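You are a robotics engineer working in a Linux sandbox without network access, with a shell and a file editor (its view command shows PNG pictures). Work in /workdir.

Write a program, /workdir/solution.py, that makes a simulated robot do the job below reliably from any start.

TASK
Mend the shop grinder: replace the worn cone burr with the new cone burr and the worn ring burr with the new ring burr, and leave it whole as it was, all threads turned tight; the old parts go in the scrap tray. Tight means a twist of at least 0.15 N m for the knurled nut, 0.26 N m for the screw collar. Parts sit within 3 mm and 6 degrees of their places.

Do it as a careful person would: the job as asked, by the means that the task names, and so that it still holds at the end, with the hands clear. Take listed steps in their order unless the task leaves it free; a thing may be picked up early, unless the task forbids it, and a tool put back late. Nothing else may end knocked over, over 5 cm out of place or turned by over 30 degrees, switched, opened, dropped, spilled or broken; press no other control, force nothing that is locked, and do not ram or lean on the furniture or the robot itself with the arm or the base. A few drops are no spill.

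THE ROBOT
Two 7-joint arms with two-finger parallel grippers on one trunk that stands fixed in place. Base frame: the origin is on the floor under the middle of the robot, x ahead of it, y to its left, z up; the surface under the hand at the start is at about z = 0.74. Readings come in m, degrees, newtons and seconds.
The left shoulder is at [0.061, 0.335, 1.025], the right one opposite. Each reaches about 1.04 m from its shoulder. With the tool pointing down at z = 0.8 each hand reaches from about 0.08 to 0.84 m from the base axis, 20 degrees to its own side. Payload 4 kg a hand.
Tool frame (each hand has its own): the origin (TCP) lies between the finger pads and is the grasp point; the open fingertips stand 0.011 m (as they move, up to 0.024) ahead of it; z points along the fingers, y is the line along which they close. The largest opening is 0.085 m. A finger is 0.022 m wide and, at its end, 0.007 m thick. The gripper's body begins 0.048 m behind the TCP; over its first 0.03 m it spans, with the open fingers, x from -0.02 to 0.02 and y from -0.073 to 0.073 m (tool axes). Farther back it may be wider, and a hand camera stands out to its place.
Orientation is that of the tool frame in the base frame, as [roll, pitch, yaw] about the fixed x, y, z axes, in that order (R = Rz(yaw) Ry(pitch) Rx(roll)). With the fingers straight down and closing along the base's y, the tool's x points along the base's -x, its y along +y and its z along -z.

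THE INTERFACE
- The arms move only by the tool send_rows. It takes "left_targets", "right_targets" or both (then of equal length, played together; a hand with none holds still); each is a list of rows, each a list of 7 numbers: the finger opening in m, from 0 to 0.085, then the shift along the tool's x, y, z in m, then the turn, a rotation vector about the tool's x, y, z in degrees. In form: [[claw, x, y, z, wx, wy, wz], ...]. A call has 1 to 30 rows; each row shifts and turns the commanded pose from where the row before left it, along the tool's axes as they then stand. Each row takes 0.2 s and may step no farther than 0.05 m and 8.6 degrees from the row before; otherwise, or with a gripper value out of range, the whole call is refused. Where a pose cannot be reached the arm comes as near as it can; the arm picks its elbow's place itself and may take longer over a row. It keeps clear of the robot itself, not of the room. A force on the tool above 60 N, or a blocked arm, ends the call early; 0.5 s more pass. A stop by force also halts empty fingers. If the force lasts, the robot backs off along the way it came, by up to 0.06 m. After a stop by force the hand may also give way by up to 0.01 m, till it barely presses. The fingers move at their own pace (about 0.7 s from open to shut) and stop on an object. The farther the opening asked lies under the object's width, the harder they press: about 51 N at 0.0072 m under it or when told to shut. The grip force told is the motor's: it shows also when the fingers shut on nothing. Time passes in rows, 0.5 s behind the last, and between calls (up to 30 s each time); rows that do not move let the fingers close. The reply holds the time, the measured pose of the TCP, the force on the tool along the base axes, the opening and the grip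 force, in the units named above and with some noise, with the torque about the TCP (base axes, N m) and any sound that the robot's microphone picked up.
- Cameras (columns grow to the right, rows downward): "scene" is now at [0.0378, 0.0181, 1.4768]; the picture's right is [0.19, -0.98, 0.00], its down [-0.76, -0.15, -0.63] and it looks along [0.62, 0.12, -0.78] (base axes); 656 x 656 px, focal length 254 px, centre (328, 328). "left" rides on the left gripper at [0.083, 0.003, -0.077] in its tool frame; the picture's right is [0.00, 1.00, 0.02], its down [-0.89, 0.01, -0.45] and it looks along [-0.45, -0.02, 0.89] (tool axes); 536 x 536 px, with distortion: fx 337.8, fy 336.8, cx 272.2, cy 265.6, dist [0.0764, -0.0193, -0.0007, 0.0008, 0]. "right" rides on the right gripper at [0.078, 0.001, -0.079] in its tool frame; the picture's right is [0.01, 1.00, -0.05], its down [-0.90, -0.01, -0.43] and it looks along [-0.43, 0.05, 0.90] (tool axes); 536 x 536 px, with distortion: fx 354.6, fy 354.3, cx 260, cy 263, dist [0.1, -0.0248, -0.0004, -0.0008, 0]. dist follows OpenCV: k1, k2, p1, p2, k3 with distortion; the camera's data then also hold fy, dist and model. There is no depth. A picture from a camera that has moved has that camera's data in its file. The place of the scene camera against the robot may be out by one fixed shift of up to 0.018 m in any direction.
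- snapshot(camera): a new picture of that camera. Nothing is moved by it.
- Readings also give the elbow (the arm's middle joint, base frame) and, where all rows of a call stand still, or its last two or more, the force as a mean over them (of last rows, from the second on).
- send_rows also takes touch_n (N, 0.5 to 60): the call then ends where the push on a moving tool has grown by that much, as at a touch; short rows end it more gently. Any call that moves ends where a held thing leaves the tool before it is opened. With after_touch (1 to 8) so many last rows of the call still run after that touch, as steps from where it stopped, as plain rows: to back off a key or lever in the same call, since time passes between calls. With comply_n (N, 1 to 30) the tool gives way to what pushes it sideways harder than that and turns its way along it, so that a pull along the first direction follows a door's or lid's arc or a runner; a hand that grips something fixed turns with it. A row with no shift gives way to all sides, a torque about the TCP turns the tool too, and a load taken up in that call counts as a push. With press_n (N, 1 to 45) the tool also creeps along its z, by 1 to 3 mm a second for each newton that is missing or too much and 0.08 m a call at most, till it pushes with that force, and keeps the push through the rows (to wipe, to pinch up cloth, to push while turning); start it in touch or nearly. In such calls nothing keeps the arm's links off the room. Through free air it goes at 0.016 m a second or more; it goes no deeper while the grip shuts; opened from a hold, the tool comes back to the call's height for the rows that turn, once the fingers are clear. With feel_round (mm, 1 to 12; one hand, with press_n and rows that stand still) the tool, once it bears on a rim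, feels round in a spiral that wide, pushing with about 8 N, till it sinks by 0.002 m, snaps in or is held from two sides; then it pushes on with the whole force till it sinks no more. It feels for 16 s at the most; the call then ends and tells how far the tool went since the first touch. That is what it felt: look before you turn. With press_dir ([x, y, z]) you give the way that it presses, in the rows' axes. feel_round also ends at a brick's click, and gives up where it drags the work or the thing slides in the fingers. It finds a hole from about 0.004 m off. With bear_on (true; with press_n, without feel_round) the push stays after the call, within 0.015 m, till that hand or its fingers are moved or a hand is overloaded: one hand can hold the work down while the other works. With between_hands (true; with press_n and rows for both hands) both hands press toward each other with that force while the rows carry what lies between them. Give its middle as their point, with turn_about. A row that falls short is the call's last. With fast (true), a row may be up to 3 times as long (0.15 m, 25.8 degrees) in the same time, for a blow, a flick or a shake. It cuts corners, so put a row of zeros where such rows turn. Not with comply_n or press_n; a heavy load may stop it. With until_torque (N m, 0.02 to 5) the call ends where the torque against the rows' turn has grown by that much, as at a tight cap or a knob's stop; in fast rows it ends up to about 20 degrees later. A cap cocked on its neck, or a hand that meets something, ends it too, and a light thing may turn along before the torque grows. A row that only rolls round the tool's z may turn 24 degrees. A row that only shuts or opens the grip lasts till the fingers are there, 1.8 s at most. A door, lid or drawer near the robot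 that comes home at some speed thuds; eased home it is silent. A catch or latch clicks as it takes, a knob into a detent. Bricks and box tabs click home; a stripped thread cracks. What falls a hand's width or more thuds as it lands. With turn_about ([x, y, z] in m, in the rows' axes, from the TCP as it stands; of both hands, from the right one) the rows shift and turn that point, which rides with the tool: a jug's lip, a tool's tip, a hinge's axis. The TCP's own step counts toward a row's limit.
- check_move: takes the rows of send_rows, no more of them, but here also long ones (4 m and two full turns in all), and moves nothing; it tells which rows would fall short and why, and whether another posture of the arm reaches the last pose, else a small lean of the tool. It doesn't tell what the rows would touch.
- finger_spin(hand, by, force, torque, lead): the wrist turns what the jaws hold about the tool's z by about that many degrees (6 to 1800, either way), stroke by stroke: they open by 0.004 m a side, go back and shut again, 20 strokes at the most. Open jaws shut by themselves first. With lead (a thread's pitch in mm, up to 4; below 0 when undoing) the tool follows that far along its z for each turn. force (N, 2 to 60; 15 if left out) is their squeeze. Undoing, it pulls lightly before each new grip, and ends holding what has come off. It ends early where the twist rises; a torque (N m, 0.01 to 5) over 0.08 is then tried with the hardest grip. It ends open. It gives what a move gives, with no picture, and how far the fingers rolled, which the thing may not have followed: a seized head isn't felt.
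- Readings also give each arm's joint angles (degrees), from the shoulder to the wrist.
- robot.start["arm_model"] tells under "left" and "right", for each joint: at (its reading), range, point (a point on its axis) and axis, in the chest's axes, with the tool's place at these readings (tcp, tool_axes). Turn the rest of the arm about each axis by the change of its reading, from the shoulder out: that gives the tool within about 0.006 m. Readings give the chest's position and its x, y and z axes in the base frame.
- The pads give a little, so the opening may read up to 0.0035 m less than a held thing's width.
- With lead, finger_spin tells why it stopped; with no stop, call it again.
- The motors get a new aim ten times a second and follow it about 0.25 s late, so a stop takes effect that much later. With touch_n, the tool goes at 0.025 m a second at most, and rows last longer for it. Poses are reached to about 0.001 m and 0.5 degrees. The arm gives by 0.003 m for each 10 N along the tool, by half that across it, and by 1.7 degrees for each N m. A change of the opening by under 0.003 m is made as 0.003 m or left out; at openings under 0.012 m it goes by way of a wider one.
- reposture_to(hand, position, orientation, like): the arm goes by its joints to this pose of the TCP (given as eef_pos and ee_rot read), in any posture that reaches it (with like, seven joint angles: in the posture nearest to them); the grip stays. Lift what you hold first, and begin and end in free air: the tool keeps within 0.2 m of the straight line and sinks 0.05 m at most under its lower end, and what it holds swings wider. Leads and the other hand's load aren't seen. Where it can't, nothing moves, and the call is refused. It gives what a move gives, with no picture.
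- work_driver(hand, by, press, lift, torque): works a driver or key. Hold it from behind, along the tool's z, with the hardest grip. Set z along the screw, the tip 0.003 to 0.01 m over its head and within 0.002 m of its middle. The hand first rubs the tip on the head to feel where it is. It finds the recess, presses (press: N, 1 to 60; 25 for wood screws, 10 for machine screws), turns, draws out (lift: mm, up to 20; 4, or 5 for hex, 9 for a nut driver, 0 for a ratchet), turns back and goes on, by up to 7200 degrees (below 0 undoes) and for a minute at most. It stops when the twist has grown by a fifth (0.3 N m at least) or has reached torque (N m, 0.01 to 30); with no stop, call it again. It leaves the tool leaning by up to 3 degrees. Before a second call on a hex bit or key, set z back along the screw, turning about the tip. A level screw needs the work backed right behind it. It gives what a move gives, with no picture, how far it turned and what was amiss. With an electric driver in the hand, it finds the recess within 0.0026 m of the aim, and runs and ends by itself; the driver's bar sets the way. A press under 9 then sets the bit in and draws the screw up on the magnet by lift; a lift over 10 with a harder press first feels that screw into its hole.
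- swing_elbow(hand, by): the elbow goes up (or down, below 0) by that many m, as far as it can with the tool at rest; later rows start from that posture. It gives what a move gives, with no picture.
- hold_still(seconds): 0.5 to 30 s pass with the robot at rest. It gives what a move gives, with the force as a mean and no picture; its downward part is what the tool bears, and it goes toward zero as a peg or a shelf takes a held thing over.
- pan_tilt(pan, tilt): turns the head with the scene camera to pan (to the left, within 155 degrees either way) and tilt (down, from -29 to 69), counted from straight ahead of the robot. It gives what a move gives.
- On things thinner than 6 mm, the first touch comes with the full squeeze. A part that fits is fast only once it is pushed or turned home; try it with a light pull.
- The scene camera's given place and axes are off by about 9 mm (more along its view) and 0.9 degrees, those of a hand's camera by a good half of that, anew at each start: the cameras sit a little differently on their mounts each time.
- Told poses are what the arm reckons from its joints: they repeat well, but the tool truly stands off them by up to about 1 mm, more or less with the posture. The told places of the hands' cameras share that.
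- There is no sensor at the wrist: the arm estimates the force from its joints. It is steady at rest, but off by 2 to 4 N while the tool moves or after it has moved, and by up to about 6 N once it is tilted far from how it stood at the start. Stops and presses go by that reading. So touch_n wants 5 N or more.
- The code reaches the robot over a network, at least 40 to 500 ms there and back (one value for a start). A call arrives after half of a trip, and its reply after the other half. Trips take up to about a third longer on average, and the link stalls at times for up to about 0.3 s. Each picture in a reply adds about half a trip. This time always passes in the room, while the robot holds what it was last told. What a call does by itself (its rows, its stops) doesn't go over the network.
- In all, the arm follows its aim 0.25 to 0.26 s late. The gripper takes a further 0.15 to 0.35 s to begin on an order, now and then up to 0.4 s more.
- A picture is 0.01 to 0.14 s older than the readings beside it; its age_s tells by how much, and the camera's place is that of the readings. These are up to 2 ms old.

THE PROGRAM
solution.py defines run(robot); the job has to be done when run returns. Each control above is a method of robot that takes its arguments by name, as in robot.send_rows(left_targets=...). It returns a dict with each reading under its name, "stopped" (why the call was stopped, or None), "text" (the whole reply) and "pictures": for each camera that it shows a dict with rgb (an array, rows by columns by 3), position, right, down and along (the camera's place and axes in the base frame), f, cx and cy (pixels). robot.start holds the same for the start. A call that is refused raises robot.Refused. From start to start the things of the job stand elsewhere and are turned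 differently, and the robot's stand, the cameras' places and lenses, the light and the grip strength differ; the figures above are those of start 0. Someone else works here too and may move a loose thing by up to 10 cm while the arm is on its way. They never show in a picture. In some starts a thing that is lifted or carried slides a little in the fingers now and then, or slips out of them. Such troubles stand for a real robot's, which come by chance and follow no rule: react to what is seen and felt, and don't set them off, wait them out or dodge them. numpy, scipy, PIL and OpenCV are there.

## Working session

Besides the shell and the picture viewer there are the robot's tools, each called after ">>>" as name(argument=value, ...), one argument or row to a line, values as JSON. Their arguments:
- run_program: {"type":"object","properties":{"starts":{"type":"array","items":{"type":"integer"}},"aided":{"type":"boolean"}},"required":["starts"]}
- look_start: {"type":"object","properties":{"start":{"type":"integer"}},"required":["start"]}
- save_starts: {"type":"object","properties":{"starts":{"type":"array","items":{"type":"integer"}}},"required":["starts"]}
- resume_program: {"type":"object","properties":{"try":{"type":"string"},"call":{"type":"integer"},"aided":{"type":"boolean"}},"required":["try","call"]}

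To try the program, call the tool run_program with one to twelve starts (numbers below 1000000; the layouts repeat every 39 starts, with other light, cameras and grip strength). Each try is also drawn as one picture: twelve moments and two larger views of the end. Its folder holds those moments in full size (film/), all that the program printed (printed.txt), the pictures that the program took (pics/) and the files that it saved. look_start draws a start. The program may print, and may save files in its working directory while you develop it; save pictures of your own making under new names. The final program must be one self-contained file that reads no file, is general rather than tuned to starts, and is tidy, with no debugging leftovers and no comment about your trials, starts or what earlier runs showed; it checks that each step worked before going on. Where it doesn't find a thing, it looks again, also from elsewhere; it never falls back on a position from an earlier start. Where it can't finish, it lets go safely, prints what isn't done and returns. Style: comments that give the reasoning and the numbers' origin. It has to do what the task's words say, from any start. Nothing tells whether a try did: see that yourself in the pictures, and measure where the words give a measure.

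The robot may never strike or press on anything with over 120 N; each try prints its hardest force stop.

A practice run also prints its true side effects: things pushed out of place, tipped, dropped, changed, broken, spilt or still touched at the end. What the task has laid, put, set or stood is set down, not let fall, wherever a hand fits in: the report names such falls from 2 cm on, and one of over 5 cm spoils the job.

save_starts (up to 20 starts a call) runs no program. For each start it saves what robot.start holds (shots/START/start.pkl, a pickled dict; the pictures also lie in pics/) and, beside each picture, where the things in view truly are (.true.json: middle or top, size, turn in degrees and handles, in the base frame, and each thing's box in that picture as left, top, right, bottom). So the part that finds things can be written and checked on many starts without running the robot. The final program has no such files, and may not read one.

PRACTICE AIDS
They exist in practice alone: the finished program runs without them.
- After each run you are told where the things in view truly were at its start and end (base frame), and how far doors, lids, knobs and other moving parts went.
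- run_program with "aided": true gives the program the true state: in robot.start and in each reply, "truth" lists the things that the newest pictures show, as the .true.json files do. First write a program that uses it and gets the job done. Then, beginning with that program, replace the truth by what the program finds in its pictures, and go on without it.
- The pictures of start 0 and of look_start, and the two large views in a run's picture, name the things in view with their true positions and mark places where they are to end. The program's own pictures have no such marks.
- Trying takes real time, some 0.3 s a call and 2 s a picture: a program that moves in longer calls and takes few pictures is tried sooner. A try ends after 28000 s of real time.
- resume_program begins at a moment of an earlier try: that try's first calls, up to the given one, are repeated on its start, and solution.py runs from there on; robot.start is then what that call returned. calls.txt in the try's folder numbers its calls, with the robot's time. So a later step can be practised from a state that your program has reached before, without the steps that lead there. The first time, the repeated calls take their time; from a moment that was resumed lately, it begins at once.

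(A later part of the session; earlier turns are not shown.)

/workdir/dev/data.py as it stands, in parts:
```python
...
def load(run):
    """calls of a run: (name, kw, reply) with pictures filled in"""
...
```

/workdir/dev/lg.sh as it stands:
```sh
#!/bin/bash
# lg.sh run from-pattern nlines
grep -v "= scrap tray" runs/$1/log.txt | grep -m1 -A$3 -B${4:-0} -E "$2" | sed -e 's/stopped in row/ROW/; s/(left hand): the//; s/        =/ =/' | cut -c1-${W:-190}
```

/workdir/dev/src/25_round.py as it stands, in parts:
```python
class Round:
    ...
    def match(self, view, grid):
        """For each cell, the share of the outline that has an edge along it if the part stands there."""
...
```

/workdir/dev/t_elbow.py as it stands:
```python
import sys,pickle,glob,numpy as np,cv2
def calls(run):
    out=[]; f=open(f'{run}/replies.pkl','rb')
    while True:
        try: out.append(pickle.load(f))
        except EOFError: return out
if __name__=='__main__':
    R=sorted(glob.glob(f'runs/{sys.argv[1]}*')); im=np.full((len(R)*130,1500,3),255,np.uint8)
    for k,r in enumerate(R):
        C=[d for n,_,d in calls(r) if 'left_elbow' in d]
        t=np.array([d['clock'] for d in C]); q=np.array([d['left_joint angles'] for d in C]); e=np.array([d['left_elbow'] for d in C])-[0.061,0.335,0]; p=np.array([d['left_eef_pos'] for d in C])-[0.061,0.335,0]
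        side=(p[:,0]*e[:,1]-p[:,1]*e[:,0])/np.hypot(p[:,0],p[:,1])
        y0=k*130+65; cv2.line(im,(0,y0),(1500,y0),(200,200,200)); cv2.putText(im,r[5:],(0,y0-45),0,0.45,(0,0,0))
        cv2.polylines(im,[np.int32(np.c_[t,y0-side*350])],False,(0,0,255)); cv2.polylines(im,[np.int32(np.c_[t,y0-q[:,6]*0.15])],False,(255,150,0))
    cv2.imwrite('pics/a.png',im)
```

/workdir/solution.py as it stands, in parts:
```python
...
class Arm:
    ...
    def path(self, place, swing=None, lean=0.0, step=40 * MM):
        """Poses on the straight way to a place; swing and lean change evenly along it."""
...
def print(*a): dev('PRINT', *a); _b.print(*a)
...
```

View /workdir/pics/a.png

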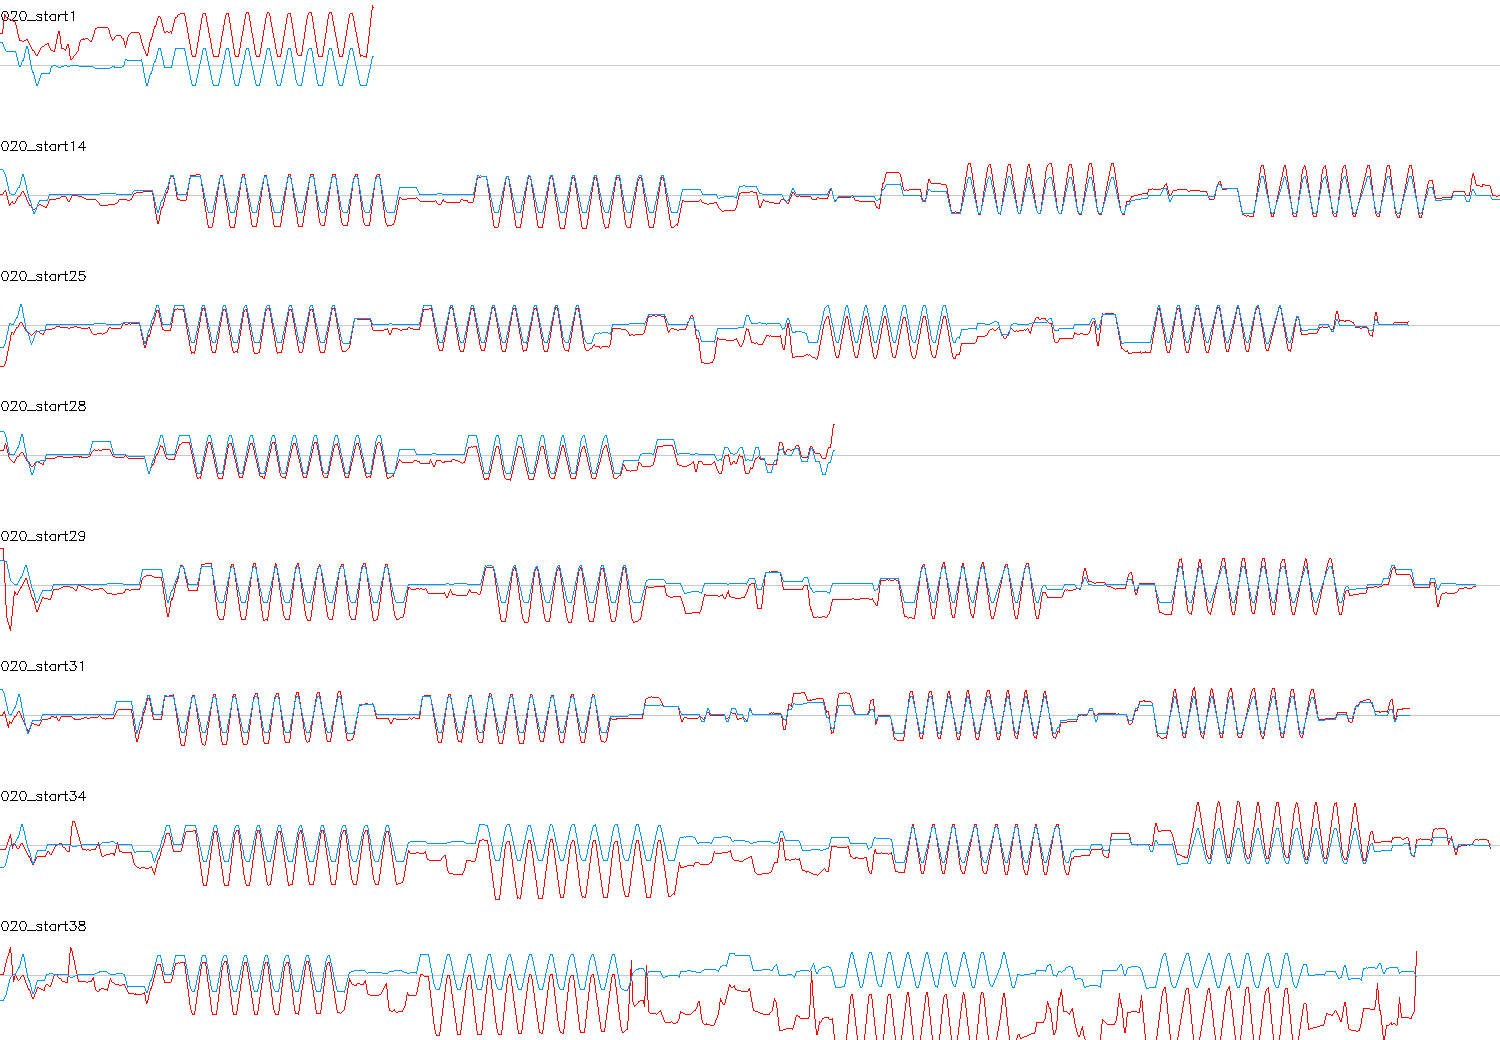

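```bash
cd /workdir && grep -l "swing_elbow" runs/*/solution.py dev/*.py; grep -h " swin " runs/*/log.txt | cut -c1-420 | head; python - <<'EOF'
import sys; sys.path.insert(0,'dev')
from t_elbow import *
for r in sorted(glob.glob('runs/01[89]*')+glob.glob('runs/020*')):
    C=calls(r)
    for i,(n,k,d) in enumerate(C):
        if n=='reposture_to': print(r[5:],np.round(C[i-1][2]['left_joint angles']).astype(int),'->',np.round(d['left_joint angles']).astype(int),round(k['like'][0]),round(d['clock']-C[i-1][2]['clock'],1))
EOF
```

```text
runs/008_start0/solution.py
dev/p5.py
018_start12 [ 19  29 -35  52  16 104 -10] -> [ 42  26  12  53  -5 102   4] 48 2.9
018_start13 [-22  37 -82  61  38 109 -29] -> [18 18  8 63 -3 98  3] 27 5.6
018_start14 [ 42  28  23  50 -11 104   8] -> [ 39  28  16  50  -7 104   6] 44 1.4
018_start15 [-16  35 -89  68  36 107 -33] -> [37 13 13 70 -3 97  4] 40 5.2
018_start17 [ 20  23  -7  57   3 101  -1] -> [ 31  22  12  57  -5 100   4] 37 1.8
018_start21 [ 46  40  69  43 -41 114  22] -> [ 24  32   3  42  -2 106   2] 36 4.5
018_start24 [  8  41 -35  30  24 113  -8] -> [ 18  38   4  30  -3 112   2] 29 2.7
018_start28 [ 42  41   2  24  -2 114   1] -> [ 42  41   2  25  -2 114   1] 54 0.8
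018_start3 [57 12 27 74 -5 96  6] -> [44 11 10 73 -2 96  3] 49 1.8
018_start31 [ 48  27  23  52 -10 103   8] -> [ 44  27  15  51  -7 103   5] 49 2.0
018_start35 [ 50  35  45  42 -26 110  14] -> [ 39  33  14  41  -8 107   5] 46 2.2
018_start38 [ 13   3 -27  83   1  95   0] -> [30  2 -9 84  0 94  0] 51 2.0
019_start0 [ 43  24  16  56  -7 102   6] -> [ 42  24  13  56  -6 101   5] 47 1.0
019_start25 [ 39  25  34  56 -14 103  11] -> [ 28  24  14  55  -6 102   5] 34 1.8
019_start29 [ 40  36  78  56 -37 111  27] -> [ 13  24  13  55  -6 102   5] 19 3.9
019_start34 [-16  26 -18  54   8 102  -5] -> [ -2  24   9  55  -4 102   3] 5 2.2
020_start1 [175 -37 100  59  39 108  87] -> [  4  35 -68  55  34 106  90] 46 8.9
020_start14 [ 40  24  21  56  -8 101   7] -> [ 35  24  13  56  -5 101   4] 41 2.1
020_start25 [ 39  25  34  56 -14 102  11] -> [ 28  24  14  55  -6 101   5] 34 1.8
020_start28 [ 45  24   8  56  -4 101   3] -> [ 47  24  12  56  -5 101   4] 53 1.7
020_start29 [ 40  36  78  56 -37 111  27] -> [ 13  24  13  55  -6 102   5] 19 3.9
020_start31 [ 46  24  24  56 -10 102   8] -> [ 40  24  13  56  -5 101   5] 46 1.2
020_start34 [-16  26 -17  54   8 102  -4] -> [ -3  24   8  54  -3 102   3] 5 2.1
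020_start38 [  5  30 -45  54  21 104 -14] -> [ 34  24  13  55  -5 102   5] 40 3.5
```

```bash
cd /workdir && cat dev/p5.py; cut -c1-330 runs/008_start0/log.txt 2>/dev/null | head -20; cut -c1-330 runs/008_start0/printed.txt | head -20; python - <<'EOF'
import sys; sys.path.insert(0,'dev')
from t_elbow import *
for n,k,d in calls('runs/020_start1')[:10]:
    if 'left_elbow' in d: print(n,d['clock'],d['left_joint angles'],d['left_elbow'],d['left_eef_pos'],d['left_ee_rot'],d.get('stopped'))
for s in range(39):
    d=pickle.load(open(f'shots/{s}/start.pkl','rb')); print(s,np.round(d['left_joint angles']).astype(int),np.round(d['left_eef_pos'],2),end=' | ' if s%2==0 else '\n')
EOF
head -n 16 runs/020_start1/log.txt | grep -v "^      " | cut -c1-400
```

```text
def run(robot):
    a = Arm(robot, 'left')
    def j(tag): print(tag, a.d['clock'], round(a.yaw()%360), a.d['left_joint angles'], a.d['left_elbow'], np.round((a.p-a.q)*1000,1))
    a.go([0.5,0.1,1.0],120) if 0 else None
    j('start')
    for st in (8,24):
        for k in range(4): roll(a,-48,step=st); j(f'-{st}')
        for k in range(6): roll(a,48,step=st); j(f'+{st}')
        for k in range(2): roll(a,-48,step=st); j(f'-{st}')
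    roll(a,-180,step=24); j('-180')
    a.jaw(0.085,5); j('still')
    a.take(robot.swing_elbow(hand='left',by=0.3)); j('swing'); a.log('sw')
    roll(a,270,step=24); j('+270')
    a.take(robot.swing_elbow(hand='left',by=0.3)); j('swing')
    roll(a,-270,step=24,fast=True); j('-270 fast')
    roll(a,270,step=24,fast=True); j('+270 fast')
    roll(a,-120,step=4); j('-120 slow'); roll(a,-120,step=4); j('-120 slow')
start 32.5 120 [25.0, 39.9, 5.8, 53.5, -3.6, 86.6, 39.7] [0.3071, 0.2211, 1.3471] [0. 0. 0.]
-8 34.4 168 [29.9, 40.2, 17.2, 53.6, -10.8, 87.5, -4.0] [0.3, 0.1991, 1.3451] [-0.2  0.3  0.7]
-8 36.9 216 [33.9, 40.8, 26.6, 54.0, -16.9, 88.3, -48.4] [0.2939, 0.18, 1.3409] [-0.7  0.3  1.2]
-8 38.7 264 [38.4, 42.3, 38.0, 54.4, -24.3, 89.8, -92.3] [0.2887, 0.1579, 1.3331] [-0.4  0.8  1.2]
-8 40.4 312 [41.7, 44.1, 47.0, 54.5, -30.4, 91.6, -137.1] [0.286, 0.1379, 1.324] [-0.3  0.3  0.7]
+8 42.4 264 [37.6, 42.0, 36.2, 54.3, -23.2, 89.5, -92.8] [0.2891, 0.162, 1.3351] [-0.4  1.3  1.4]
+8 44.1 216 [33.9, 40.9, 26.9, 53.9, -17.2, 88.5, -48.1] [0.2941, 0.1801, 1.3411] [-0.5  1.1  1.3]
+8 45.9 168 [29.3, 40.0, 15.9, 53.7, -10.1, 87.4, -4.0] [0.2999, 0.202, 1.3458] [-0.7  1.3  1.4]
+8 47.6 120 [25.6, 39.6, 7.3, 53.7, -4.6, 86.7, 40.4] [0.3049, 0.2189, 1.348] [-0.6  1.5  1.7]
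+8 49.4 72 [20.9, 40.0, -3.7, 53.4, 2.7, 86.6, 84.5] [0.3141, 0.2389, 1.3468] [-0.1  1.1  0. ]
+8 51.2 24 [16.2, 40.7, -14.6, 53.1, 9.7, 87.0, 128.6] [0.324, 0.259, 1.3451] [-0.1  1.8  1.2]
-8 53.1 72 [21.2, 39.9, -2.9, 53.3, 1.9, 86.7, 84.5] [0.314, 0.238, 1.348] [-0.6  0.3  1.4]
-8 55.1 120 [25.3, 39.8, 6.6, 53.4, -4.0, 86.9, 40.1] [0.3061, 0.219, 1.3481] [-0.7  0.8  1.6]
-24 56.3 168 [40.3, 43.3, 43.5, 54.5, -28.3, 91.0, 5.8] [0.2871, 0.1461, 1.328] [-1.   0.4  1. ]
-24 57.6 216 [43.9, 45.6, 54.2, 55.0, -35.5, 93.2, -38.2] [0.285, 0.1249, 1.315] [-0.8  0.8  1. ]
-24 59.0 264 [46.9, 48.7, 64.9, 55.1, -43.1, 96.5, -82.3] [0.2851, 0.102, 1.2982] [-0.5  1.   1.1]
-24 60.4 312 [49.1, 52.4, 75.8, 55.4, -51.4, 100.4, -126.5] [0.289, 0.0819, 1.2761] [-0.6  0.7  1.1]
+24 61.6 264 [39.9, 43.1, 42.3, 54.4, -27.3, 90.7, -90.2] [0.2879, 0.1489, 1.3288] [-0.3  0.9  1.3]
+24 62.8 216 [25.1, 39.9, 6.1, 53.2, -3.7, 87.1, -56.0] [0.3071, 0.2201, 1.347] [-0.1  1.   1.8]
+24 64.1 168 [10.4, 43.0, -29.7, 52.3, 20.0, 88.9, -21.2] [0.3411, 0.2852, 1.335] [-0.2  1.5  1.2]
start 0.0 [116.5, -14.6, 84.1, 77.5, 15.0, 103.5, 151.0] [0.115, 0.4149, 1.4341] [0.3785, 0.2609, 1.199] [180.0, 0.0, 180.0] None
send_rows 2.4 [116.5, -14.6, 84.2, 77.5, 15.0, 103.5, 151.0] [0.115, 0.4149, 1.4341] [0.3785, 0.261, 1.199] [180.0, 0.0, 180.0] None
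send_rows 4.9 [175.5, -39.1, 94.5, 59.2, 42.4, 110.6, 112.5] [0.3209, 0.338, 1.355] [0.4548, 0.0772, 1.1613] [-179.8, 0.1, -174.4] None
send_rows 6.4 [175.4, -36.8, 99.5, 59.3, 38.6, 108.2, 87.4] [0.307, 0.3371, 1.3661] [0.4565, 0.0766, 1.1619] [-179.2, -0.1, -146.5] None
reposture_to 15.3 [3.7, 34.7, -67.9, 55.2, 33.5, 106.1, 90.0] [0.2951, 0.3241, 1.3737] [0.4589, 0.0675, 1.1599] [-179.1, 0.0, -146.4] None
send_rows 19.3 [-3.0, 21.4, -41.8, 68.3, 18.3, 75.9, -12.0] [0.209, 0.3449, 1.418] [0.5567, 0.1163, 1.1576] [-179.9, -19.9, -23.7] None
send_rows 20.1 [-3.0, 21.3, -41.8, 68.3, 18.4, 75.8, -11.9] [0.209, 0.3449, 1.418] [0.5565, 0.1162, 1.1578] [-179.8, -19.9, -23.9] None
send_rows 22.8 [7.2, 46.6, -43.5, 35.2, 30.7, 105.1, 33.3] [0.361, 0.2991, 1.317] [0.6144, 0.1345, 1.0919] [179.5, -0.1, -64.9] None
0 [ 10   3  -3  76   0 100 167] [0.38 0.25 1.19] | 1 [116 -15  84  78  15 104 151] [0.38 0.26 1.2 ]
2 [  -1    2   10   84    0   94 -169] [0.38 0.39 1.16] | 3 [ 41  -7  16  76   2 111 156] [0.29 0.24 1.24]
4 [   4    4   11   82   -1   94 -173] [0.4  0.37 1.16] | 5 [ 66 -13  49  79  10 110 165] [0.31 0.34 1.23]
6 [  2   4 -14  85   1  91 165] [0.39 0.25 1.14] | 7 [  -9   -1    9   78    0  104 -162] [0.34 0.42 1.21]
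8 [  67   17  109   81  -17  104 -141] [0.37 0.4  1.19] | 9 [ -6   6 -24  77   2  98 162] [0.39 0.24 1.18]
10 [ 40  -4  13  80   1 103 153] [0.31 0.21 1.21] | 11 [ -21   -2   -1   81    0  102 -160] [0.34 0.43 1.2 ]
12 [-53  20 -93  79  21 102 144] [0.38 0.26 1.18] | 13 [ -59  -14  -27   81   -7  112 -150] [0.26 0.38 1.24]
14 [ 10   0   1  76   0 103 171] [0.37 0.28 1.21] | 15 [ -53   -8  -40   82   -6  104 -168] [0.31 0.33 1.21]
16 [  -4    0   11   77    0  103 -165] [0.36 0.41 1.21] | 17 [  18    6   41   76   -4   99 -158] [0.4  0.43 1.18]
18 [ 68  -8  37  81   5 106 149] [0.3  0.22 1.22] | 19 [-31  10 -58  77   9  97 155] [0.4  0.24 1.17]
20 [ 78 -13  40  75   9 114 146] [0.28 0.25 1.26] | 21 [ 85 -11  63  79  11 106 161] [0.35 0.3  1.22]
22 [ 13  -1   4  90   0  91 171] [0.36 0.28 1.14] | 23 [124 -17  88  80  17 100 147] [0.39 0.24 1.17]
24 [ -77   20 -110   81   19  105  151] [0.34 0.31 1.2 ] | 25 [  68   16  102   87  -16   96 -148] [0.39 0.38 1.15]
26 [ 56  -3  46  78   2 104 170] [0.36 0.29 1.21] | 27 [  -3    6   29   84   -3   91 -148] [0.38 0.5  1.14]
28 [  8   8 -12  79   2  93 160] [0.41 0.21 1.15] | 29 [ 64 -16  45  84  12 108 164] [0.3  0.35 1.22]
30 [ -81  -13  -55   76  -11  112 -158] [0.31 0.34 1.24] | 31 [ 14   0   4  80   0 100 170] [0.37 0.27 1.19]
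32 [ -61  -12  -35   77   -7  112 -156] [0.28 0.36 1.25] | 33 [ 49  -8  39  80   5 106 172] [0.33 0.32 1.22]
34 [ -11    6   19   82   -2   92 -150] [0.38 0.5  1.15] | 35 [ 44  -2  16  74   0 107 153] [0.32 0.2  1.23]
36 [  -7    0    6   86    0   94 -167] [0.37 0.4  1.16] | 37 [ -21   -2    0   81    0  101 -160] [0.33 0.43 1.2 ]
38 [ -10    0    3   87    0   93 -167] [0.37 0.4  1.15] |   0 star n= c=  t=0.0 p=[0.3785 0.2609 1.199] r=[180.0 0.0 180.0] w=0.0853 g=0.1 F=[-0.1 0.2 -0.1] T=[-0.02 -0.01 -0.01] q3=84.1  
  1 send n= c=  t=2.4 p=[0.3785 0.261 1.199] r=[180.0 0.0 180.0] w=0.0853 g=0.0 F=[1.0 -0.4 0.0] T=[0.01 0.24 -0.12] q3=84.2  
  2 snapshot {'camera': 'scene'}
coarse [0.5986 0.1185] 0.6143
  3 send n=6 c=85.0  t=4.9 p=[0.4548 0.0772 1.1613] r=[-179.8 0.1 -174.4] w=0.0853 g=0.0 F=[-1.3 1.3 2.6] T=[-0.27 0.01 0.18] q3=94.5  ['left hand out of reach approached as far as the arm can: row 6 (row 6: joint 1 at its end (1 is at the shoulder); short by 0.012 m and 1.0 degrees)']
  4 send n=17 c=85.0  t=6.4 p=[0.4565 0.0766 1.1619] r=[-179.2 -0.1 -146.5] w=0.0853 g=0.0 F=[1.7 -0.1 0.5] T=[0.01 0.32 0.07] q3=99.5  ['left hand out of reach approached as far as the arm can: row 4 (row 4: joint 1 at its end (1 is at the shoulder); short by 0.002 m and 5.0 degrees)']
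  5 repo n= c= {'hand': 'left' 'position': [0.4592531392496108 0.06705516038215986 1.16] 'orientation': [-179.2 -0.1000000000000065 -146.5] 'like': [np.float64(45.93267865659246) 20 15 70 0 90 0]} t=15.3 p=[0.4589 0.0675 1.1599] r=[-179.1 0.0 -146.4] w=0.0853 g=0.0 F=[-0.3 -1.6 0.5] T=[0.27 -0.06 0.13] q3=-67.9  
  6 send n=17 c=85.0  t=19.3 p=[0.5567 0.1163 1.1576] r=[-179.9 -19.9 -23.7] w=0.0853 g=0.0 F=[-0.2 -1.6 2.1] T=[0.31 0.14 0.28] q3=-41.8  
  7 send n=1 c=85.0  t=20.1 p=[0.5565 0.1162 1.1578] r=[-179.8 -19.9 -23.9] w=0.0853 g=0.1 F=[0.0 -1.6 2.2] T=[0.31 0.17 0.28] q3=-41.8  
```

```bash
cd /workdir && tail -n 12 runs/008_start0/log.txt | cut -c1-420; grep -c "out of reach" runs/020*/log.txt; grep -h "leant\|touch" runs/020*/log.txt | grep -v touch_n | cut -c1-60,150-400 | head; grep -h -o "\['[^]]*\]" runs/020*/log.txt | sed 's/[0-9.]\+/N/g' | cut -c1-200 | sort | uniq -c | sort -rn | head -20; grep -h "^top\|^seat\|^slot\|^stroke\|^scale" runs/020*/log.txt | awk '/^seat/{k=$0; sub(/\] \[.*/,"",k); n[k]++; next} {printf "%s; ",$0} END{for(k in n) print k,n[k]}' | cut -c1-2500
```

```text
-24 69.3 72 [5.5, 46.1, -44.4, 51.8, 30.3, 91.5, 69.2] [0.3591, 0.308, 1.3199] [0.  1.2 1.9]
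-24 70.7 120 [18.7, 40.5, -9.0, 52.7, 6.0, 87.2, 34.2] [0.32, 0.248, 1.3452] [-0.2  0.4  1.4]
-180 74.1 300 [44.1, 45.7, 54.6, 54.9, -35.7, 93.2, -122.2] [0.2839, 0.123, 1.315] [-0.3  0.7  1.4]
still 75.7 300 [44.1, 45.7, 54.4, 54.9, -35.6, 93.2, -121.9] [0.285, 0.1239, 1.3151] [-0.4  0.7  1.1]
swing 77.3 300 [34.9, 41.0, 28.8, 54.3, -18.2, 88.3, -131.5] [0.292, 0.1758, 1.341] [-0.4  0.7  1.3]
sw: t=77.3 p=[0.5996 0.1063 1.0209] rot=[179.7, 0.0, 119.7] w=0.0852 g=0.1 F=[-0.2  0.2  1.1] T=[ 0.01 -0.06 -0.06]   ['left hand out of reach, approached as far as the arm can: row 1']
+270 82.3 30 [1.4, 50.8, -61.3, 51.8, 43.2, 95.7, 105.1] [0.3821, 0.331, 1.295] [-0.6  0.9  1.4]
swing 84.5 30 [13.7, 41.6, -20.8, 52.5, 13.7, 87.9, 120.1] [0.3309, 0.27, 1.3408] [-0.5  0.8  1.1]
-270 fast 89.6 300 [42.9, 44.9, 50.6, 54.6, -32.9, 92.5, -123.6] [0.2859, 0.1311, 1.3191] [-0.6  0.4  1.1]
+270 fast 94.4 30 [4.3, 47.1, -48.6, 52.1, 33.5, 92.2, 109.7] [0.3649, 0.3149, 1.3149] [-0.7  1.   0.6]
-120 slow 101.0 150 [12.5, 42.1, -24.1, 52.4, 16.0, 88.2, -1.1] [0.3351, 0.275, 1.3389] [-0.1  0.5  0.9]
-120 slow 107.5 270 [23.8, 39.9, 3.1, 53.3, -1.9, 86.9, -111.2] [0.3091, 0.2261, 1.3479] [-0.6  0.8  1. ]
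runs/020_start1/log.txt:2
runs/020_start14/log.txt:0
runs/020_start25/log.txt:0
runs/020_start28/log.txt:0
runs/020_start29/log.txt:0
runs/020_start31/log.txt:0
runs/020_start34/log.txt:0
runs/020_start38/log.txt:0
  194 send n=27 c=44.2  t=372.7 p=[0.4835 0.2149 0.9925] r=[left upper arm leant on something up to 55 N' 'hardest press of base trunk or arm so far: 55 N']
  195 send n=3 c=44.2  t=373.8 p=[0.4843 0.2189 0.9709] r=[-ow 3 (left hand): the arm was blocked (upper arm on someth ['the left upper arm leant on something up to 77 N' 'hardest press of base trunk or arm so far: 70 N']
     12 ['fingers rolled: N' 'strokes: N' 'stopped: the twist at the wrist rose to the torque asked for']
      2 ['the left upper arm leant on something up to N N' 'hardest press of base trunk or arm so far: N N']
      2 ['left hand out of reach approached as far as the arm can: row N (row N: joint N at its end (N is at the shoulder); short by N m and N degrees)']
scale 1.0195 1.0182 [0.6274 0.1304 0.7491]; stroke [ 45. 315.]; top collar 0.547; scale 1.0832 1.0758 [0.6275 0.13   0.7384]; stroke [ 45. 315.]; top collar -1.1397; top nut -1.0908; slot [0.0103 0.0073] 161.5 -194.0; slot [0.0103 0.0072] 156.0 -199.5; top nut -1.0908; top collar -1.0397; scale 1.0685 1.0619 [0.6815 0.2292 0.7395]; stroke [ 45. 315.]; top collar -0.8886; top nut -1.2382; slot [0.01   0.0071] 90.0 89.0; top nut -1.0382; top collar -0.8886; scale 1.0137 1.0111 [0.6281 0.0091 0.7496]; stroke [ 45. 315.]; top collar -0.1761; top nut -0.279; slot [0.0064 0.0093] 86.0 -260.5; slot [0.0063 0.0092] 89.5 -257.0; scale 1.0216 1.0178 [0.6418 0.3526 0.7488]; stroke [ 45. 315.]; top collar 0.3434; top nut 0.1965; slot [0.0094 0.0067] 109.0 96.5; top nut 0.1965; top collar 0.2434; scale 1.0618 1.0547 [0.6347 0.106  0.7317];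 stroke [ 45. 315.]; top collar -0.4652; top nut -0.7637; slot [0.0107 0.0071] 165.5 -190.0; slot [0.0106 0.0073] 165.5 -190.0; slot [0.0101 0.0072] 164.5 -191.0; top nut -0.7637; top collar -0.4652; scale 1.0516 1.0457 [0.4505 0.4699 0.7368]; stroke [ 45. 315.]; top collar -0.4554; top nut -0.3915; slot [0.0101 0.0072] 133.0 98.0; top nut -0.5915; top collar -0.5554; scale 1.0365 1.0343 [0.4634 0.2227 0.7481]; stroke [ 45. 315.]; top collar -0.0349; top nut -0.3923; slot [0.007  0.0106] 63.0 57.5; top nut -0.2923; top collar -0.3349; seat collar [-0.55    0.9526  0.     1
seat spacer [1.1 0.  0.  1
seat collar [0.55   0.9526 0.     1
seat spacer [0.55   0.9526 0.     1
seat collar [1.1 0.  0.  1
seat new ring burr [0. 0. 0. 6
seat spacer [-0.55    0.9526  0.     1
seat lid [0. 0. 0. 5
seat spacer [0. 0. 0. 6
seat hopper [0. 0. 0. 6
seat collar [0. 0. 0. 6
seat new cone burr [0. 0. 0. 6
seat nut [0. 0. 0. 6
```

```bash
cd /workdir && grep "VS hopper\|VS nut\|VS spacer" runs/020_start28/log.txt; tail -n 62 runs/020_start28/log.txt | grep -v "n=1 c=85\|snapshot" | head -40 | sed 's/ g=.*q3/ q3/' | cut -c1-140; cat > dev/t_moved.py <<'EOF'
import sys; sys.path.insert(0,'dev')
from t_elbow import *
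for r in sorted(sum([glob.glob(f'runs/{a}*') for a in sys.argv[1:]],[])):
    C=calls(r); last={}; hand=None
    for i,(n,k,d) in enumerate(C):
        prev=hand; hand=np.array(d.get('left_eef_pos',hand))
        for t in d.get('truth') or []:
            if 'centre' not in t: continue
            c=np.array(t['centre']); o=last.get(t['name']); last[t['name']]=(c,i,t['yaw'])
            if o is not None and np.linalg.norm((c-o[0])[:2])>0.004 and c[2]<0.9 and abs(c[2]-o[0][2])<0.004 and d.get('left_grip_force',0)<5:
                print(r[5:],t['name'],'call',o[1],'->',i,'t',d.get('clock'),'by',np.round(c-o[0],3)[:2],'yaw',t['yaw']-o[2],'hand from',np.round(prev-o[0],2),'to',np.round(hand-o[0],2))
EOF
python dev/t_moved.py 019 020
```

```text
VS hopper [ 0.4368 -0.1727  0.7502] [-0.2  0.3  1.2]
VS nut [ 0.5637 -0.1256  0.7503] [0.7 0.4 1.3]
VS spacer [ 0.4524 -0.0372  0.7492] [ 0.4 -0.2  0.2]
sighting new cone burr [ 0.5613 -0.1272] 0.6465
sighting new cone burr [ 0.5028 -0.2307] 0.4959
sighting new cone burr [ 0.4593 -0.0417] 0.3923
travel [ 0.5028 -0.1692  0.8396] 135.0 0.0 level 0.227
  440 send n=8 c=85.0  t=794.4 p=[0.5035 -0.169 0.9779] r=[179.8 -0.2 -93.6] w=0.0852 q3=-10.8  
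  441 send n=5 c=85.0  t=796.0 p=[0.5032 -0.1693 0.8401] r=[179.8 0.0 -93.4] w=0.0852 q3=-10.8  
travel [ 0.5028 -0.1692  0.8396] 225.0 0.0 level 0.13
  444 send n=2 c=85.0  t=798.2 p=[0.5028 -0.1691 0.8803] r=[179.8 -0.1 -93.9] w=0.0852 q3=-11.1  
        = bean hopper [0.431, -0.192, 0.793] yaw -110.0 tilt 0 [0.749, 0.837]
  445 send n=11 c=85.0  t=801.0 p=[0.503 -0.169 0.8799] r=[179.9 0.2 -3.5] w=0.0852 q3=5.2  
  446 send n=2 c=85.0  t=802.1 p=[0.5027 -0.1694 0.8404] r=[-180.0 0.3 -3.7] w=0.0852 q3=5.0  
inspect new cone burr 0.7436
inspect dz 0.4092 [1.   0.92]
VS new cone burr [ 0.5039 -0.1682  0.75  ] [ 0.9 -0.2  1. ]
slot [0.0063 0.0092] 89.5 -257.0
travel [ 0.5613 -0.1272  0.8396] 225.0 0.0 level 0.11
  450 send n=3 c=85.0  t=805.3 p=[0.5608 -0.1277 0.8594] r=[179.9 0.3 2.0] w=0.0852 q3=5.9  
travel [ 0.5613 -0.1272  0.8396] 135.0 0.0 level 0.09
  454 send n=11 c=85.0  t=810.2 p=[0.5617 -0.1272 0.8405] r=[-179.9 -0.1 -88.0] w=0.0852 q3=-10.3  
inspect new cone burr 0.373
travel [ 0.5012 -0.2287  0.8395] 225.0 1.5851 level 0.16
  457 send n=3 c=85.0  t=812.6 p=[0.5609 -0.1273 0.9102] r=[-179.9 -0.1 -87.8] w=0.0852 q3=-10.4  
  458 send n=11 c=85.0  t=815.4 p=[0.502 -0.2282 0.9108] r=[177.1 -2.7 -6.9] w=0.0852 q3=0.7  
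  459 send n=3 c=85.0  t=816.6 p=[0.5012 -0.2287 0.8408] r=[178.8 -0.9 -7.1] w=0.0852 q3=0.7  
travel [ 0.5012 -0.2287  0.8395] 315.0 1.5851 level 0.16
  462 send n=3 c=85.0  t=819.0 p=[0.5014 -0.2289 0.9091] r=[177.1 -2.7 -7.0] w=0.0852 q3=0.7  
  463 send n=11 c=85.0  t=822.0 p=[0.5011 -0.2288 0.9104] r=[177.2 2.7 83.1] w=0.0852 q3=11.7  
  464 send n=3 c=85.0  t=823.2 p=[0.5008 -0.2301 0.8438] r=[179.2 1.3 83.1] w=0.0857 q3=11.4  
        = bean hopper [0.434, -0.194, 0.794] yaw -110.0 tilt 5 [0.746, 0.843]
        = finger guard [0.433, -0.194, 0.794] yaw -110.0 tilt 5 [0.76, 0.827]
        = bean hopper [0.435, -0.193, 0.795] yaw -109.0 tilt 6 [0.745, 0.845]
        = finger guard [0.435, -0.194, 0.794] yaw -109.0 tilt 6 [0.76, 0.828]
inspect new cone burr 0.3341
travel [ 0.4593 -0.0417  0.8396] 225.0 0.0 level 0.13
  467 send n=2 c=85.0  t=825.5 p=[0.5011 -0.2282 0.8801] r=[178.4 1.9 83.2] w=0.0852 q3=11.5  
        = bean hopper [0.43, -0.192, 0.793] yaw -109.0 tilt 0 [0.749, 0.837]
        = finger guard [0.431, -0.193, 0.792] yaw -109.0 tilt 0 [0.761, 0.823]
  468 send n=11 c=85.0  t=828.5 p=[0.4596 -0.0415 0.8803] r=[179.8 0.4 1.4] w=0.0852 q3=-6.5  
  469 send n=2 c=85.0  t=829.6 p=[0.4594 -0.0415 0.8404] r=[179.9 0.3 1.5] w=0.0852 q3=-6.0  
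travel [ 0.4593 -0.0417  0.8396] 135.0 0.0 level 0.09
020_start28 bean hopper call 379 -> 380 t 721.4 by [-0.004 -0.004] yaw 0.0 hand from [0.06 0.05 0.05] to [0.05 0.05 0.08]
020_start28 finger guard call 379 -> 380 t 721.4 by [-0.004 -0.004] yaw 0.0 hand from [0.06 0.05 0.05] to [0.05 0.05 0.09]
020_start28 bean hopper call 381 -> 382 t 725.4 by [ 0.    -0.007] yaw 0.0 hand from [0.06 0.05 0.09] to [0.06 0.06 0.05]
020_start28 finger guard call 381 -> 382 t 725.4 by [ 0.    -0.006] yaw 0.0 hand from [0.06 0.05 0.09] to [0.06 0.06 0.05]
020_start28 bean hopper call 384 -> 385 t 728.1 by [-0.002 -0.013] yaw 0.0 hand from [0.06 0.06 0.05] to [0.06 0.06 0.18]
020_start28 finger guard call 384 -> 385 t 728.1 by [-0.003 -0.014] yaw 0.0 hand from [0.06 0.06 0.05] to [0.06 0.06 0.18]
020_start28 new cone burr call 396 -> 397 t 741.6 by [ 0.01  -0.048] yaw 4.0 hand from [-0.    0.    0.08] to [-0.    0.    0.08]
020_start28 bean hopper call 466 -> 467 t 825.5 by [-0.005  0.001] yaw 0.0 hand from [ 0.07 -0.04  0.05] to [ 0.07 -0.04  0.09]
020_start28 finger guard call 466 -> 467 t 825.5 by [-0.004  0.001] yaw 0.0 hand from [ 0.07 -0.04  0.05] to [ 0.07 -0.03  0.09]
020_start31 new cone burr call 391 -> 392 t 713.7 by [ 0.053 -0.038] yaw 1.0 hand from [-0.    0.    0.07] to [-0.    0.    0.04]
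020_start38 new ring burr call 426 -> 427 t 783.4 by [ 0.01  -0.054] yaw 0.0 hand from [0.03 0.06 0.08] to [0.03 0.06 0.05]
020_start38 new ring burr call 427 -> 428 t 785.2 by [ 0.008 -0.04 ] yaw 0.0 hand from [0.02 0.11 0.05] to [0.02 0.11 0.03]
```

```bash
cd /workdir && cat > dev/sum.py <<'EOF'
import sys,glob,re,numpy as np
def nums(s): return [float(x) for x in re.findall(r'-?\d+\.?\d*(?:e-?\d+)?',s)]
for r in sorted(sum([glob.glob(f'runs/{a}*') for a in sys.argv[1:]],[])):
    out=[]
    for l in open(r+'/log.txt'):
        m=re.match(r'(INHAND|set|seat) ([a-z ]+)',l)
        if m:
            n=nums(l); name=''.join(w[:3] if w not in('new','worn') else w[0] for w in m.group(2).split() if w!='burr')
            if m.group(1)=='INHAND': out.append(f"{name}({n[1]:.1f},{n[2]:.1f})" if not (out and out[-1].startswith(name+'(')) else f"({n[1]:.1f},{n[2]:.1f})")
            else: out.append(f"z{n[-1]:.1f}")
        elif l.startswith('PRINT') or 'left the tool' in l or 'leant' in l or 'out of reach' in l: out.append('!!'+l.strip()[-90:])
    print(r[5:],' '.join(out))
EOF
python dev/sum.py 020
```

```text
020_start1 !!w 6 (row 6: joint 1 at its end (1 is at the shoulder); short by 0.012 m and 1.0 degrees)'] !!w 4 (row 4: joint 1 at its end (1 is at the shoulder); short by 0.002 m and 5.0 degrees)'] lid(0.2,-0.1) z0.3 hop(-0.4,-0.2) z0.3 col(0.4,0.1) !!pper arm leant on something up to 55 N' 'hardest press of base trunk or arm so far: 55 N'] !!pper arm leant on something up to 77 N' 'hardest press of base trunk or arm so far: 70 N'] !! was blocked (upper arm on something outside); the commanded pose is now the measured one.
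020_start14 lid(-0.1,0.4) z1.7 hop(0.5,1.2) z0.0 col(-0.5,0.3) z-0.6 wrin(0.3,0.3) z0.5 nut(-0.1,0.3) z0.1 spa(-0.9,0.4) z-0.6 wcon(-0.6,-0.0) z0.6 ncon(-0.9,0.1) z0.2 ncon(-0.0,0.1) (-0.1,-0.2) z0.9 spa(-0.2,0.1) (-0.0,0.1) z0.0 nut(-0.5,0.4) (-0.8,0.1) z1.4 nrin(-0.4,0.0) (-0.3,-0.1) z0.6 col(-0.5,0.4) (0.2,0.6) z0.7 hop(0.4,-0.4) (0.9,1.3) z-0.2 lid(0.1,0.4) (0.1,0.3) z0.0
020_start25 lid(-0.5,0.2) z1.6 hop(0.2,0.3) z0.5 col(-0.2,0.5) z-0.5 wrin(0.2,0.3) z0.4 nut(-0.1,0.2) z0.3 spa(-0.6,0.2) z-0.6 wcon(-0.9,0.2) z0.5 ncon(0.0,0.1) (-0.0,0.3) z1.0 spa(-0.3,0.5) (0.3,0.5) z0.2 nut(0.5,0.1) (0.2,0.7) z0.8 nrin(-0.2,0.5) z0.1 nrin(-0.1,0.4) (0.1,0.6) z0.6 col(-0.8,-0.1) (-1.5,0.1) z3.1 z3.2 z3.5 z-0.2 hop(-0.4,0.4) (-0.5,1.2) z0.4 lid(-0.6,0.0) (0.0,-0.1) z-0.3
020_start28 lid(-0.0,0.1) z0.6 hop(4.3,0.1) z0.6 col(0.0,-0.1) z-0.2 wrin(0.1,0.1) z1.8 nut(0.1,0.2) z0.7 spa(1.3,1.4) z-0.4 wcon(-0.6,0.1) z1.6 !!PRINT The grinder is not mended: the new cone burr is not to be found.
020_start29 lid(-0.2,0.6) z0.9 hop(-0.6,1.3) z-0.5 col(-0.8,0.0) z-0.6 wrin(-0.5,0.4) z0.0 nut(-0.6,-0.2) z0.3 spa(0.2,0.7) z-0.6 wcon(-1.1,0.5) z0.0 ncon(-0.2,-0.0) (-0.6,0.5) z0.7 spa(0.3,0.2) (0.4,0.6) z16.8 z17.6 z17.0 z-0.1 nut(-0.2,0.2) (-0.4,-0.1) z0.1 nrin(-1.2,0.5) (-1.1,0.6) z-0.4 col(-0.1,0.3) (-0.4,-0.0) z-0.1 hop(-1.1,1.2) (-1.1,1.3) z-0.4 lid(0.0,0.3) (-0.2,0.3) z0.1
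020_start31 lid(-0.6,-0.0) z1.7 hop(-1.4,0.3) z0.1 col(0.0,-0.5) z-0.6 wrin(-1.1,-0.3) z0.6 nut(-0.6,-0.8) z-2.3 spa(-0.3,-0.2) z-0.5 wcon(-1.4,-0.3) z0.1 ncon(-1.0,-0.5) z0.2 ncon(-1.1,0.1) (-0.8,-0.2) z0.8 spa(-0.2,-0.1) (-0.6,-0.3) z-0.1 nut(-2.7,-0.3) (-3.0,-0.5) z-2.3 nrin(-1.0,-0.6) (-0.9,-0.6) z0.5 col(-0.5,0.2) (-0.5,-0.5) z0.0 hop(-0.4,0.2) (1.1,-1.8) z0.3 lid(-0.2,-0.2) !! -0.05 0.2] q3=-5.2 stopped in row 4 (left hand): the held thing left the tool; the comman !!PRINT The grinder is not mended: the lid slipped out of the fingers.
020_start34 lid(0.1,0.0) z1.4 hop(-1.1,1.8) z0.4 col(-0.5,0.1) z-0.8 wrin(-0.7,0.0) z0.6 nut(-0.2,0.1) z0.5 spa(0.1,-0.1) z-0.7 wcon(-1.2,0.3) z0.5 ncon(-0.9,0.1) (-0.5,0.3) z0.5 spa(-0.8,-0.4) (-0.4,0.3) z-0.2 nut(0.3,-0.1) (-0.7,-0.1) z1.8 nrin(-0.4,0.1) (-0.7,-0.1) z0.6 col(-0.1,0.1) (-0.5,-0.2) z0.7 hop(-0.6,0.8) (-0.4,-0.4) z0.2 lid(-0.1,0.2) (0.2,-0.1) z-0.2
020_start38 lid(0.3,0.4) z0.5 hop(-0.7,0.1) z0.5 col(-0.8,-0.2) z0.2 wrin(-0.9,0.3) z1.1 nut(-0.9,0.0) z0.7 spa(-0.8,0.5) z-0.1 wcon(-1.1,0.3) z1.0 ncon(-1.4,0.2) (-1.8,0.4) z0.4 spa(-1.0,-0.1) (-0.3,-0.0) z-0.2 nut(-0.8,0.3) (0.2,-0.3) z2.2 nrin(-0.8,-0.3) (-1.3,-0.2) z0.1 col(-0.6,0.4) (-0.2,-0.0) z-0.2 hop(-0.8,1.0) (-0.3,0.4) z0.2 lid(-1.1,0.1) (0.6,-0.1) z-0.8
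```

```bash
cd /workdir && cat > dev/t_stage.py <<'EOF'
import sys,glob,re,numpy as np
def nums(s): return [float(x) for x in re.findall(r'-?\d+\.?\d*(?:e-?\d+)?',s)]
E=[];Tt=[]
for r in sorted(sum([glob.glob(f'runs/{a}*') for a in sys.argv[1:]],[])):
    P=[]
    for l in open(r+'/log.txt'):
        if l.startswith('travel'): tgt=np.array(nums(l)[:2]); P=[]; 
        if l.startswith('INHAND') and P is not None: P=P[-1:]
        m=re.search(r' p=\[(.*?)\] r=\[(.*?)\]',l)
        if m and P is not None: q=nums(m.group(2)); P.append(nums(m.group(1))+[np.hypot(180-abs(q[0]),q[1])])
        if l.startswith('seat') and P is not None:
            P=np.array(P); E.append(np.linalg.norm(P[[0,1,2,3,4,-1],:2]-tgt,axis=1)*1000); Tt.append(P[[0,1,2,3,4,-1],3]); P=None
E=np.array(E); print(len(E),E.mean(0).round(2),E.max(0).round(2),np.mean(Tt,0).round(2))
EOF
python dev/t_stage.py 019 020; W=130 dev/lg.sh 020_start29 "^seat spacer" 34 10 | grep -v "^ =" | sed 's/ w=.*F=/ F=/'
```

```text
57 [0.8  0.8  0.51 0.61 0.57 0.5 ] [1.7  1.71 1.14 1.36 1.32 1.17] [0.24 0.24 0.21 0.27 0.29 0.22]
  423 send n=1 c=11.2  t=836.5 p=[0.6407 0.3531 0.9443] r=[180.0 0.1 1.5] F=[-0.4 -0.2 -0.8] T=[0.15 -0.12 0.03] q
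  424 send n=1 c=11.2  t=837.5 p=[0.6414 0.352 0.9421] r=[180.0 0.1 1.5] F=[-0.8 -0.4 0.6] T=[0.23 -0.23 0.3] q3=1
  425 send n=1 c=11.2  t=838.5 p=[0.6416 0.3537 0.9396] r=[-180.0 0.1 2.1] F=[-0.5 0.7 1.1] T=[0.08 -0.13 0.13] q3
  426 send n=20 c=11.2 {'touch_n': 6} t=841.1 p=[0.6413 0.3534 0.9338] r=[-180.0 0.0 2.0] F=[0.4 0.2 0.0] T=[0.15 
  427 send n=1 c=11.2  t=842.1 p=[0.6414 0.3535 0.9339] r=[-180.0 -0.1 2.0] F=[-0.9 0.2 4.6] T=[0.14 0.09 0.22] q3
seat spacer [0. 0. 0.] [ 0.1559  0.826  16.7988]
  428 send n=4 c=11.2  t=843.7 p=[0.6426 0.3534 0.9489] r=[-180.0 -0.1 2.1] F=[0.5 0.1 -1.3] T=[0.13 -0.03 -0.09] 
  429 send n=1 c=11.2  t=844.7 p=[0.6425 0.3521 0.9439] r=[180.0 0.0 1.6] F=[-0.3 0.2 -0.3] T=[0.09 -0.06 0.1] q3=
  430 send n=1 c=11.2  t=845.7 p=[0.6421 0.3532 0.942] r=[180.0 0.0 1.6] F=[-0.3 0.1 0.3] T=[0.09 -0.15 0.21] q3=1
  431 send n=1 c=11.2  t=846.8 p=[0.6426 0.3524 0.9401] r=[180.0 0.0 2.1] F=[0.5 0.4 -0.3] T=[0.12 0.05 0.12] q3=1
  432 send n=20 c=11.2 {'touch_n': 6} t=849.2 p=[0.6428 0.3526 0.9347] r=[-179.9 -0.3 2.1] F=[0.3 0.8 0.4] T=[-0.0
  433 send n=1 c=11.2  t=850.2 p=[0.6423 0.3524 0.9347] r=[-179.9 -0.4 2.1] F=[-1.3 0.2 4.2] T=[0.14 -0.08 0.19] q
seat spacer [1.1 0.  0. ] [ 1.0559 -0.274  17.5988]
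  434 send n=4 c=11.2  t=851.8 p=[0.6416 0.3529 0.9488] r=[-179.9 -0.3 2.1] F=[0.4 0.3 -1.4] T=[0.04 0.02 -0.11] q
  435 send n=1 c=11.2  t=852.8 p=[0.6416 0.3544 0.9439] r=[179.8 0.2 2.1] F=[-1.0 0.1 0.1] T=[0.16 -0.11 0.14] q3=
  436 send n=1 c=11.2  t=853.8 p=[0.6424 0.3536 0.9421] r=[179.8 0.1 1.6] F=[-0.3 -0.4 -0.9] T=[0.25 -0.07 0.1] q3
  437 send n=1 c=11.2  t=854.8 p=[0.6417 0.3529 0.9403] r=[-179.5 0.0 1.6] F=[-1.1 0.3 -0.5] T=[0.21 -0.21 0.08] q
  438 send n=20 c=11.2 {'touch_n': 6} t=857.3 p=[0.6414 0.3531 0.9338] r=[-179.5 0.0 1.6] F=[-0.9 -1.1 -0.4] T=[0.
  439 send n=1 c=11.2  t=858.3 p=[0.6416 0.3531 0.9341] r=[-179.5 -0.1 1.6] F=[-1.9 -1.1 3.7] T=[0.37 0.07 0.21] q
seat spacer [0.55   0.9526 0.    ] [ 0.3559  0.426  16.9988]
  440 send n=4 c=11.2  t=859.9 p=[0.6408 0.3535 0.9487] r=[-179.5 0.0 1.6] F=[-0.1 -0.5 -1.4] T=[0.25 0.03 -0.14] 
  441 send n=1 c=11.2  t=860.9 p=[0.6408 0.3534 0.9443] r=[179.8 0.2 2.1] F=[-0.2 0.1 0.5] T=[0.11 -0.06 0.09] q3=
  442 send n=1 c=11.2  t=862.0 p=[0.6407 0.3534 0.9417] r=[-179.9 -0.3 1.6] F=[-1.1 0.2 0.7] T=[0.12 -0.14 0.11] q
  443 send n=1 c=11.2  t=863.0 p=[0.6403 0.3537 0.9407] r=[179.8 0.2 2.1] F=[-0.9 -0.3 1.3] T=[0.06 -0.13 0.14] q3
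  444 send n=20 c=11.2 {'touch_n': 6} t=868.1 p=[0.6405 0.3536 0.917] r=[179.8 0.2 2.1] F=[0.1 0.5 0.6] T=[0.23 0.
```

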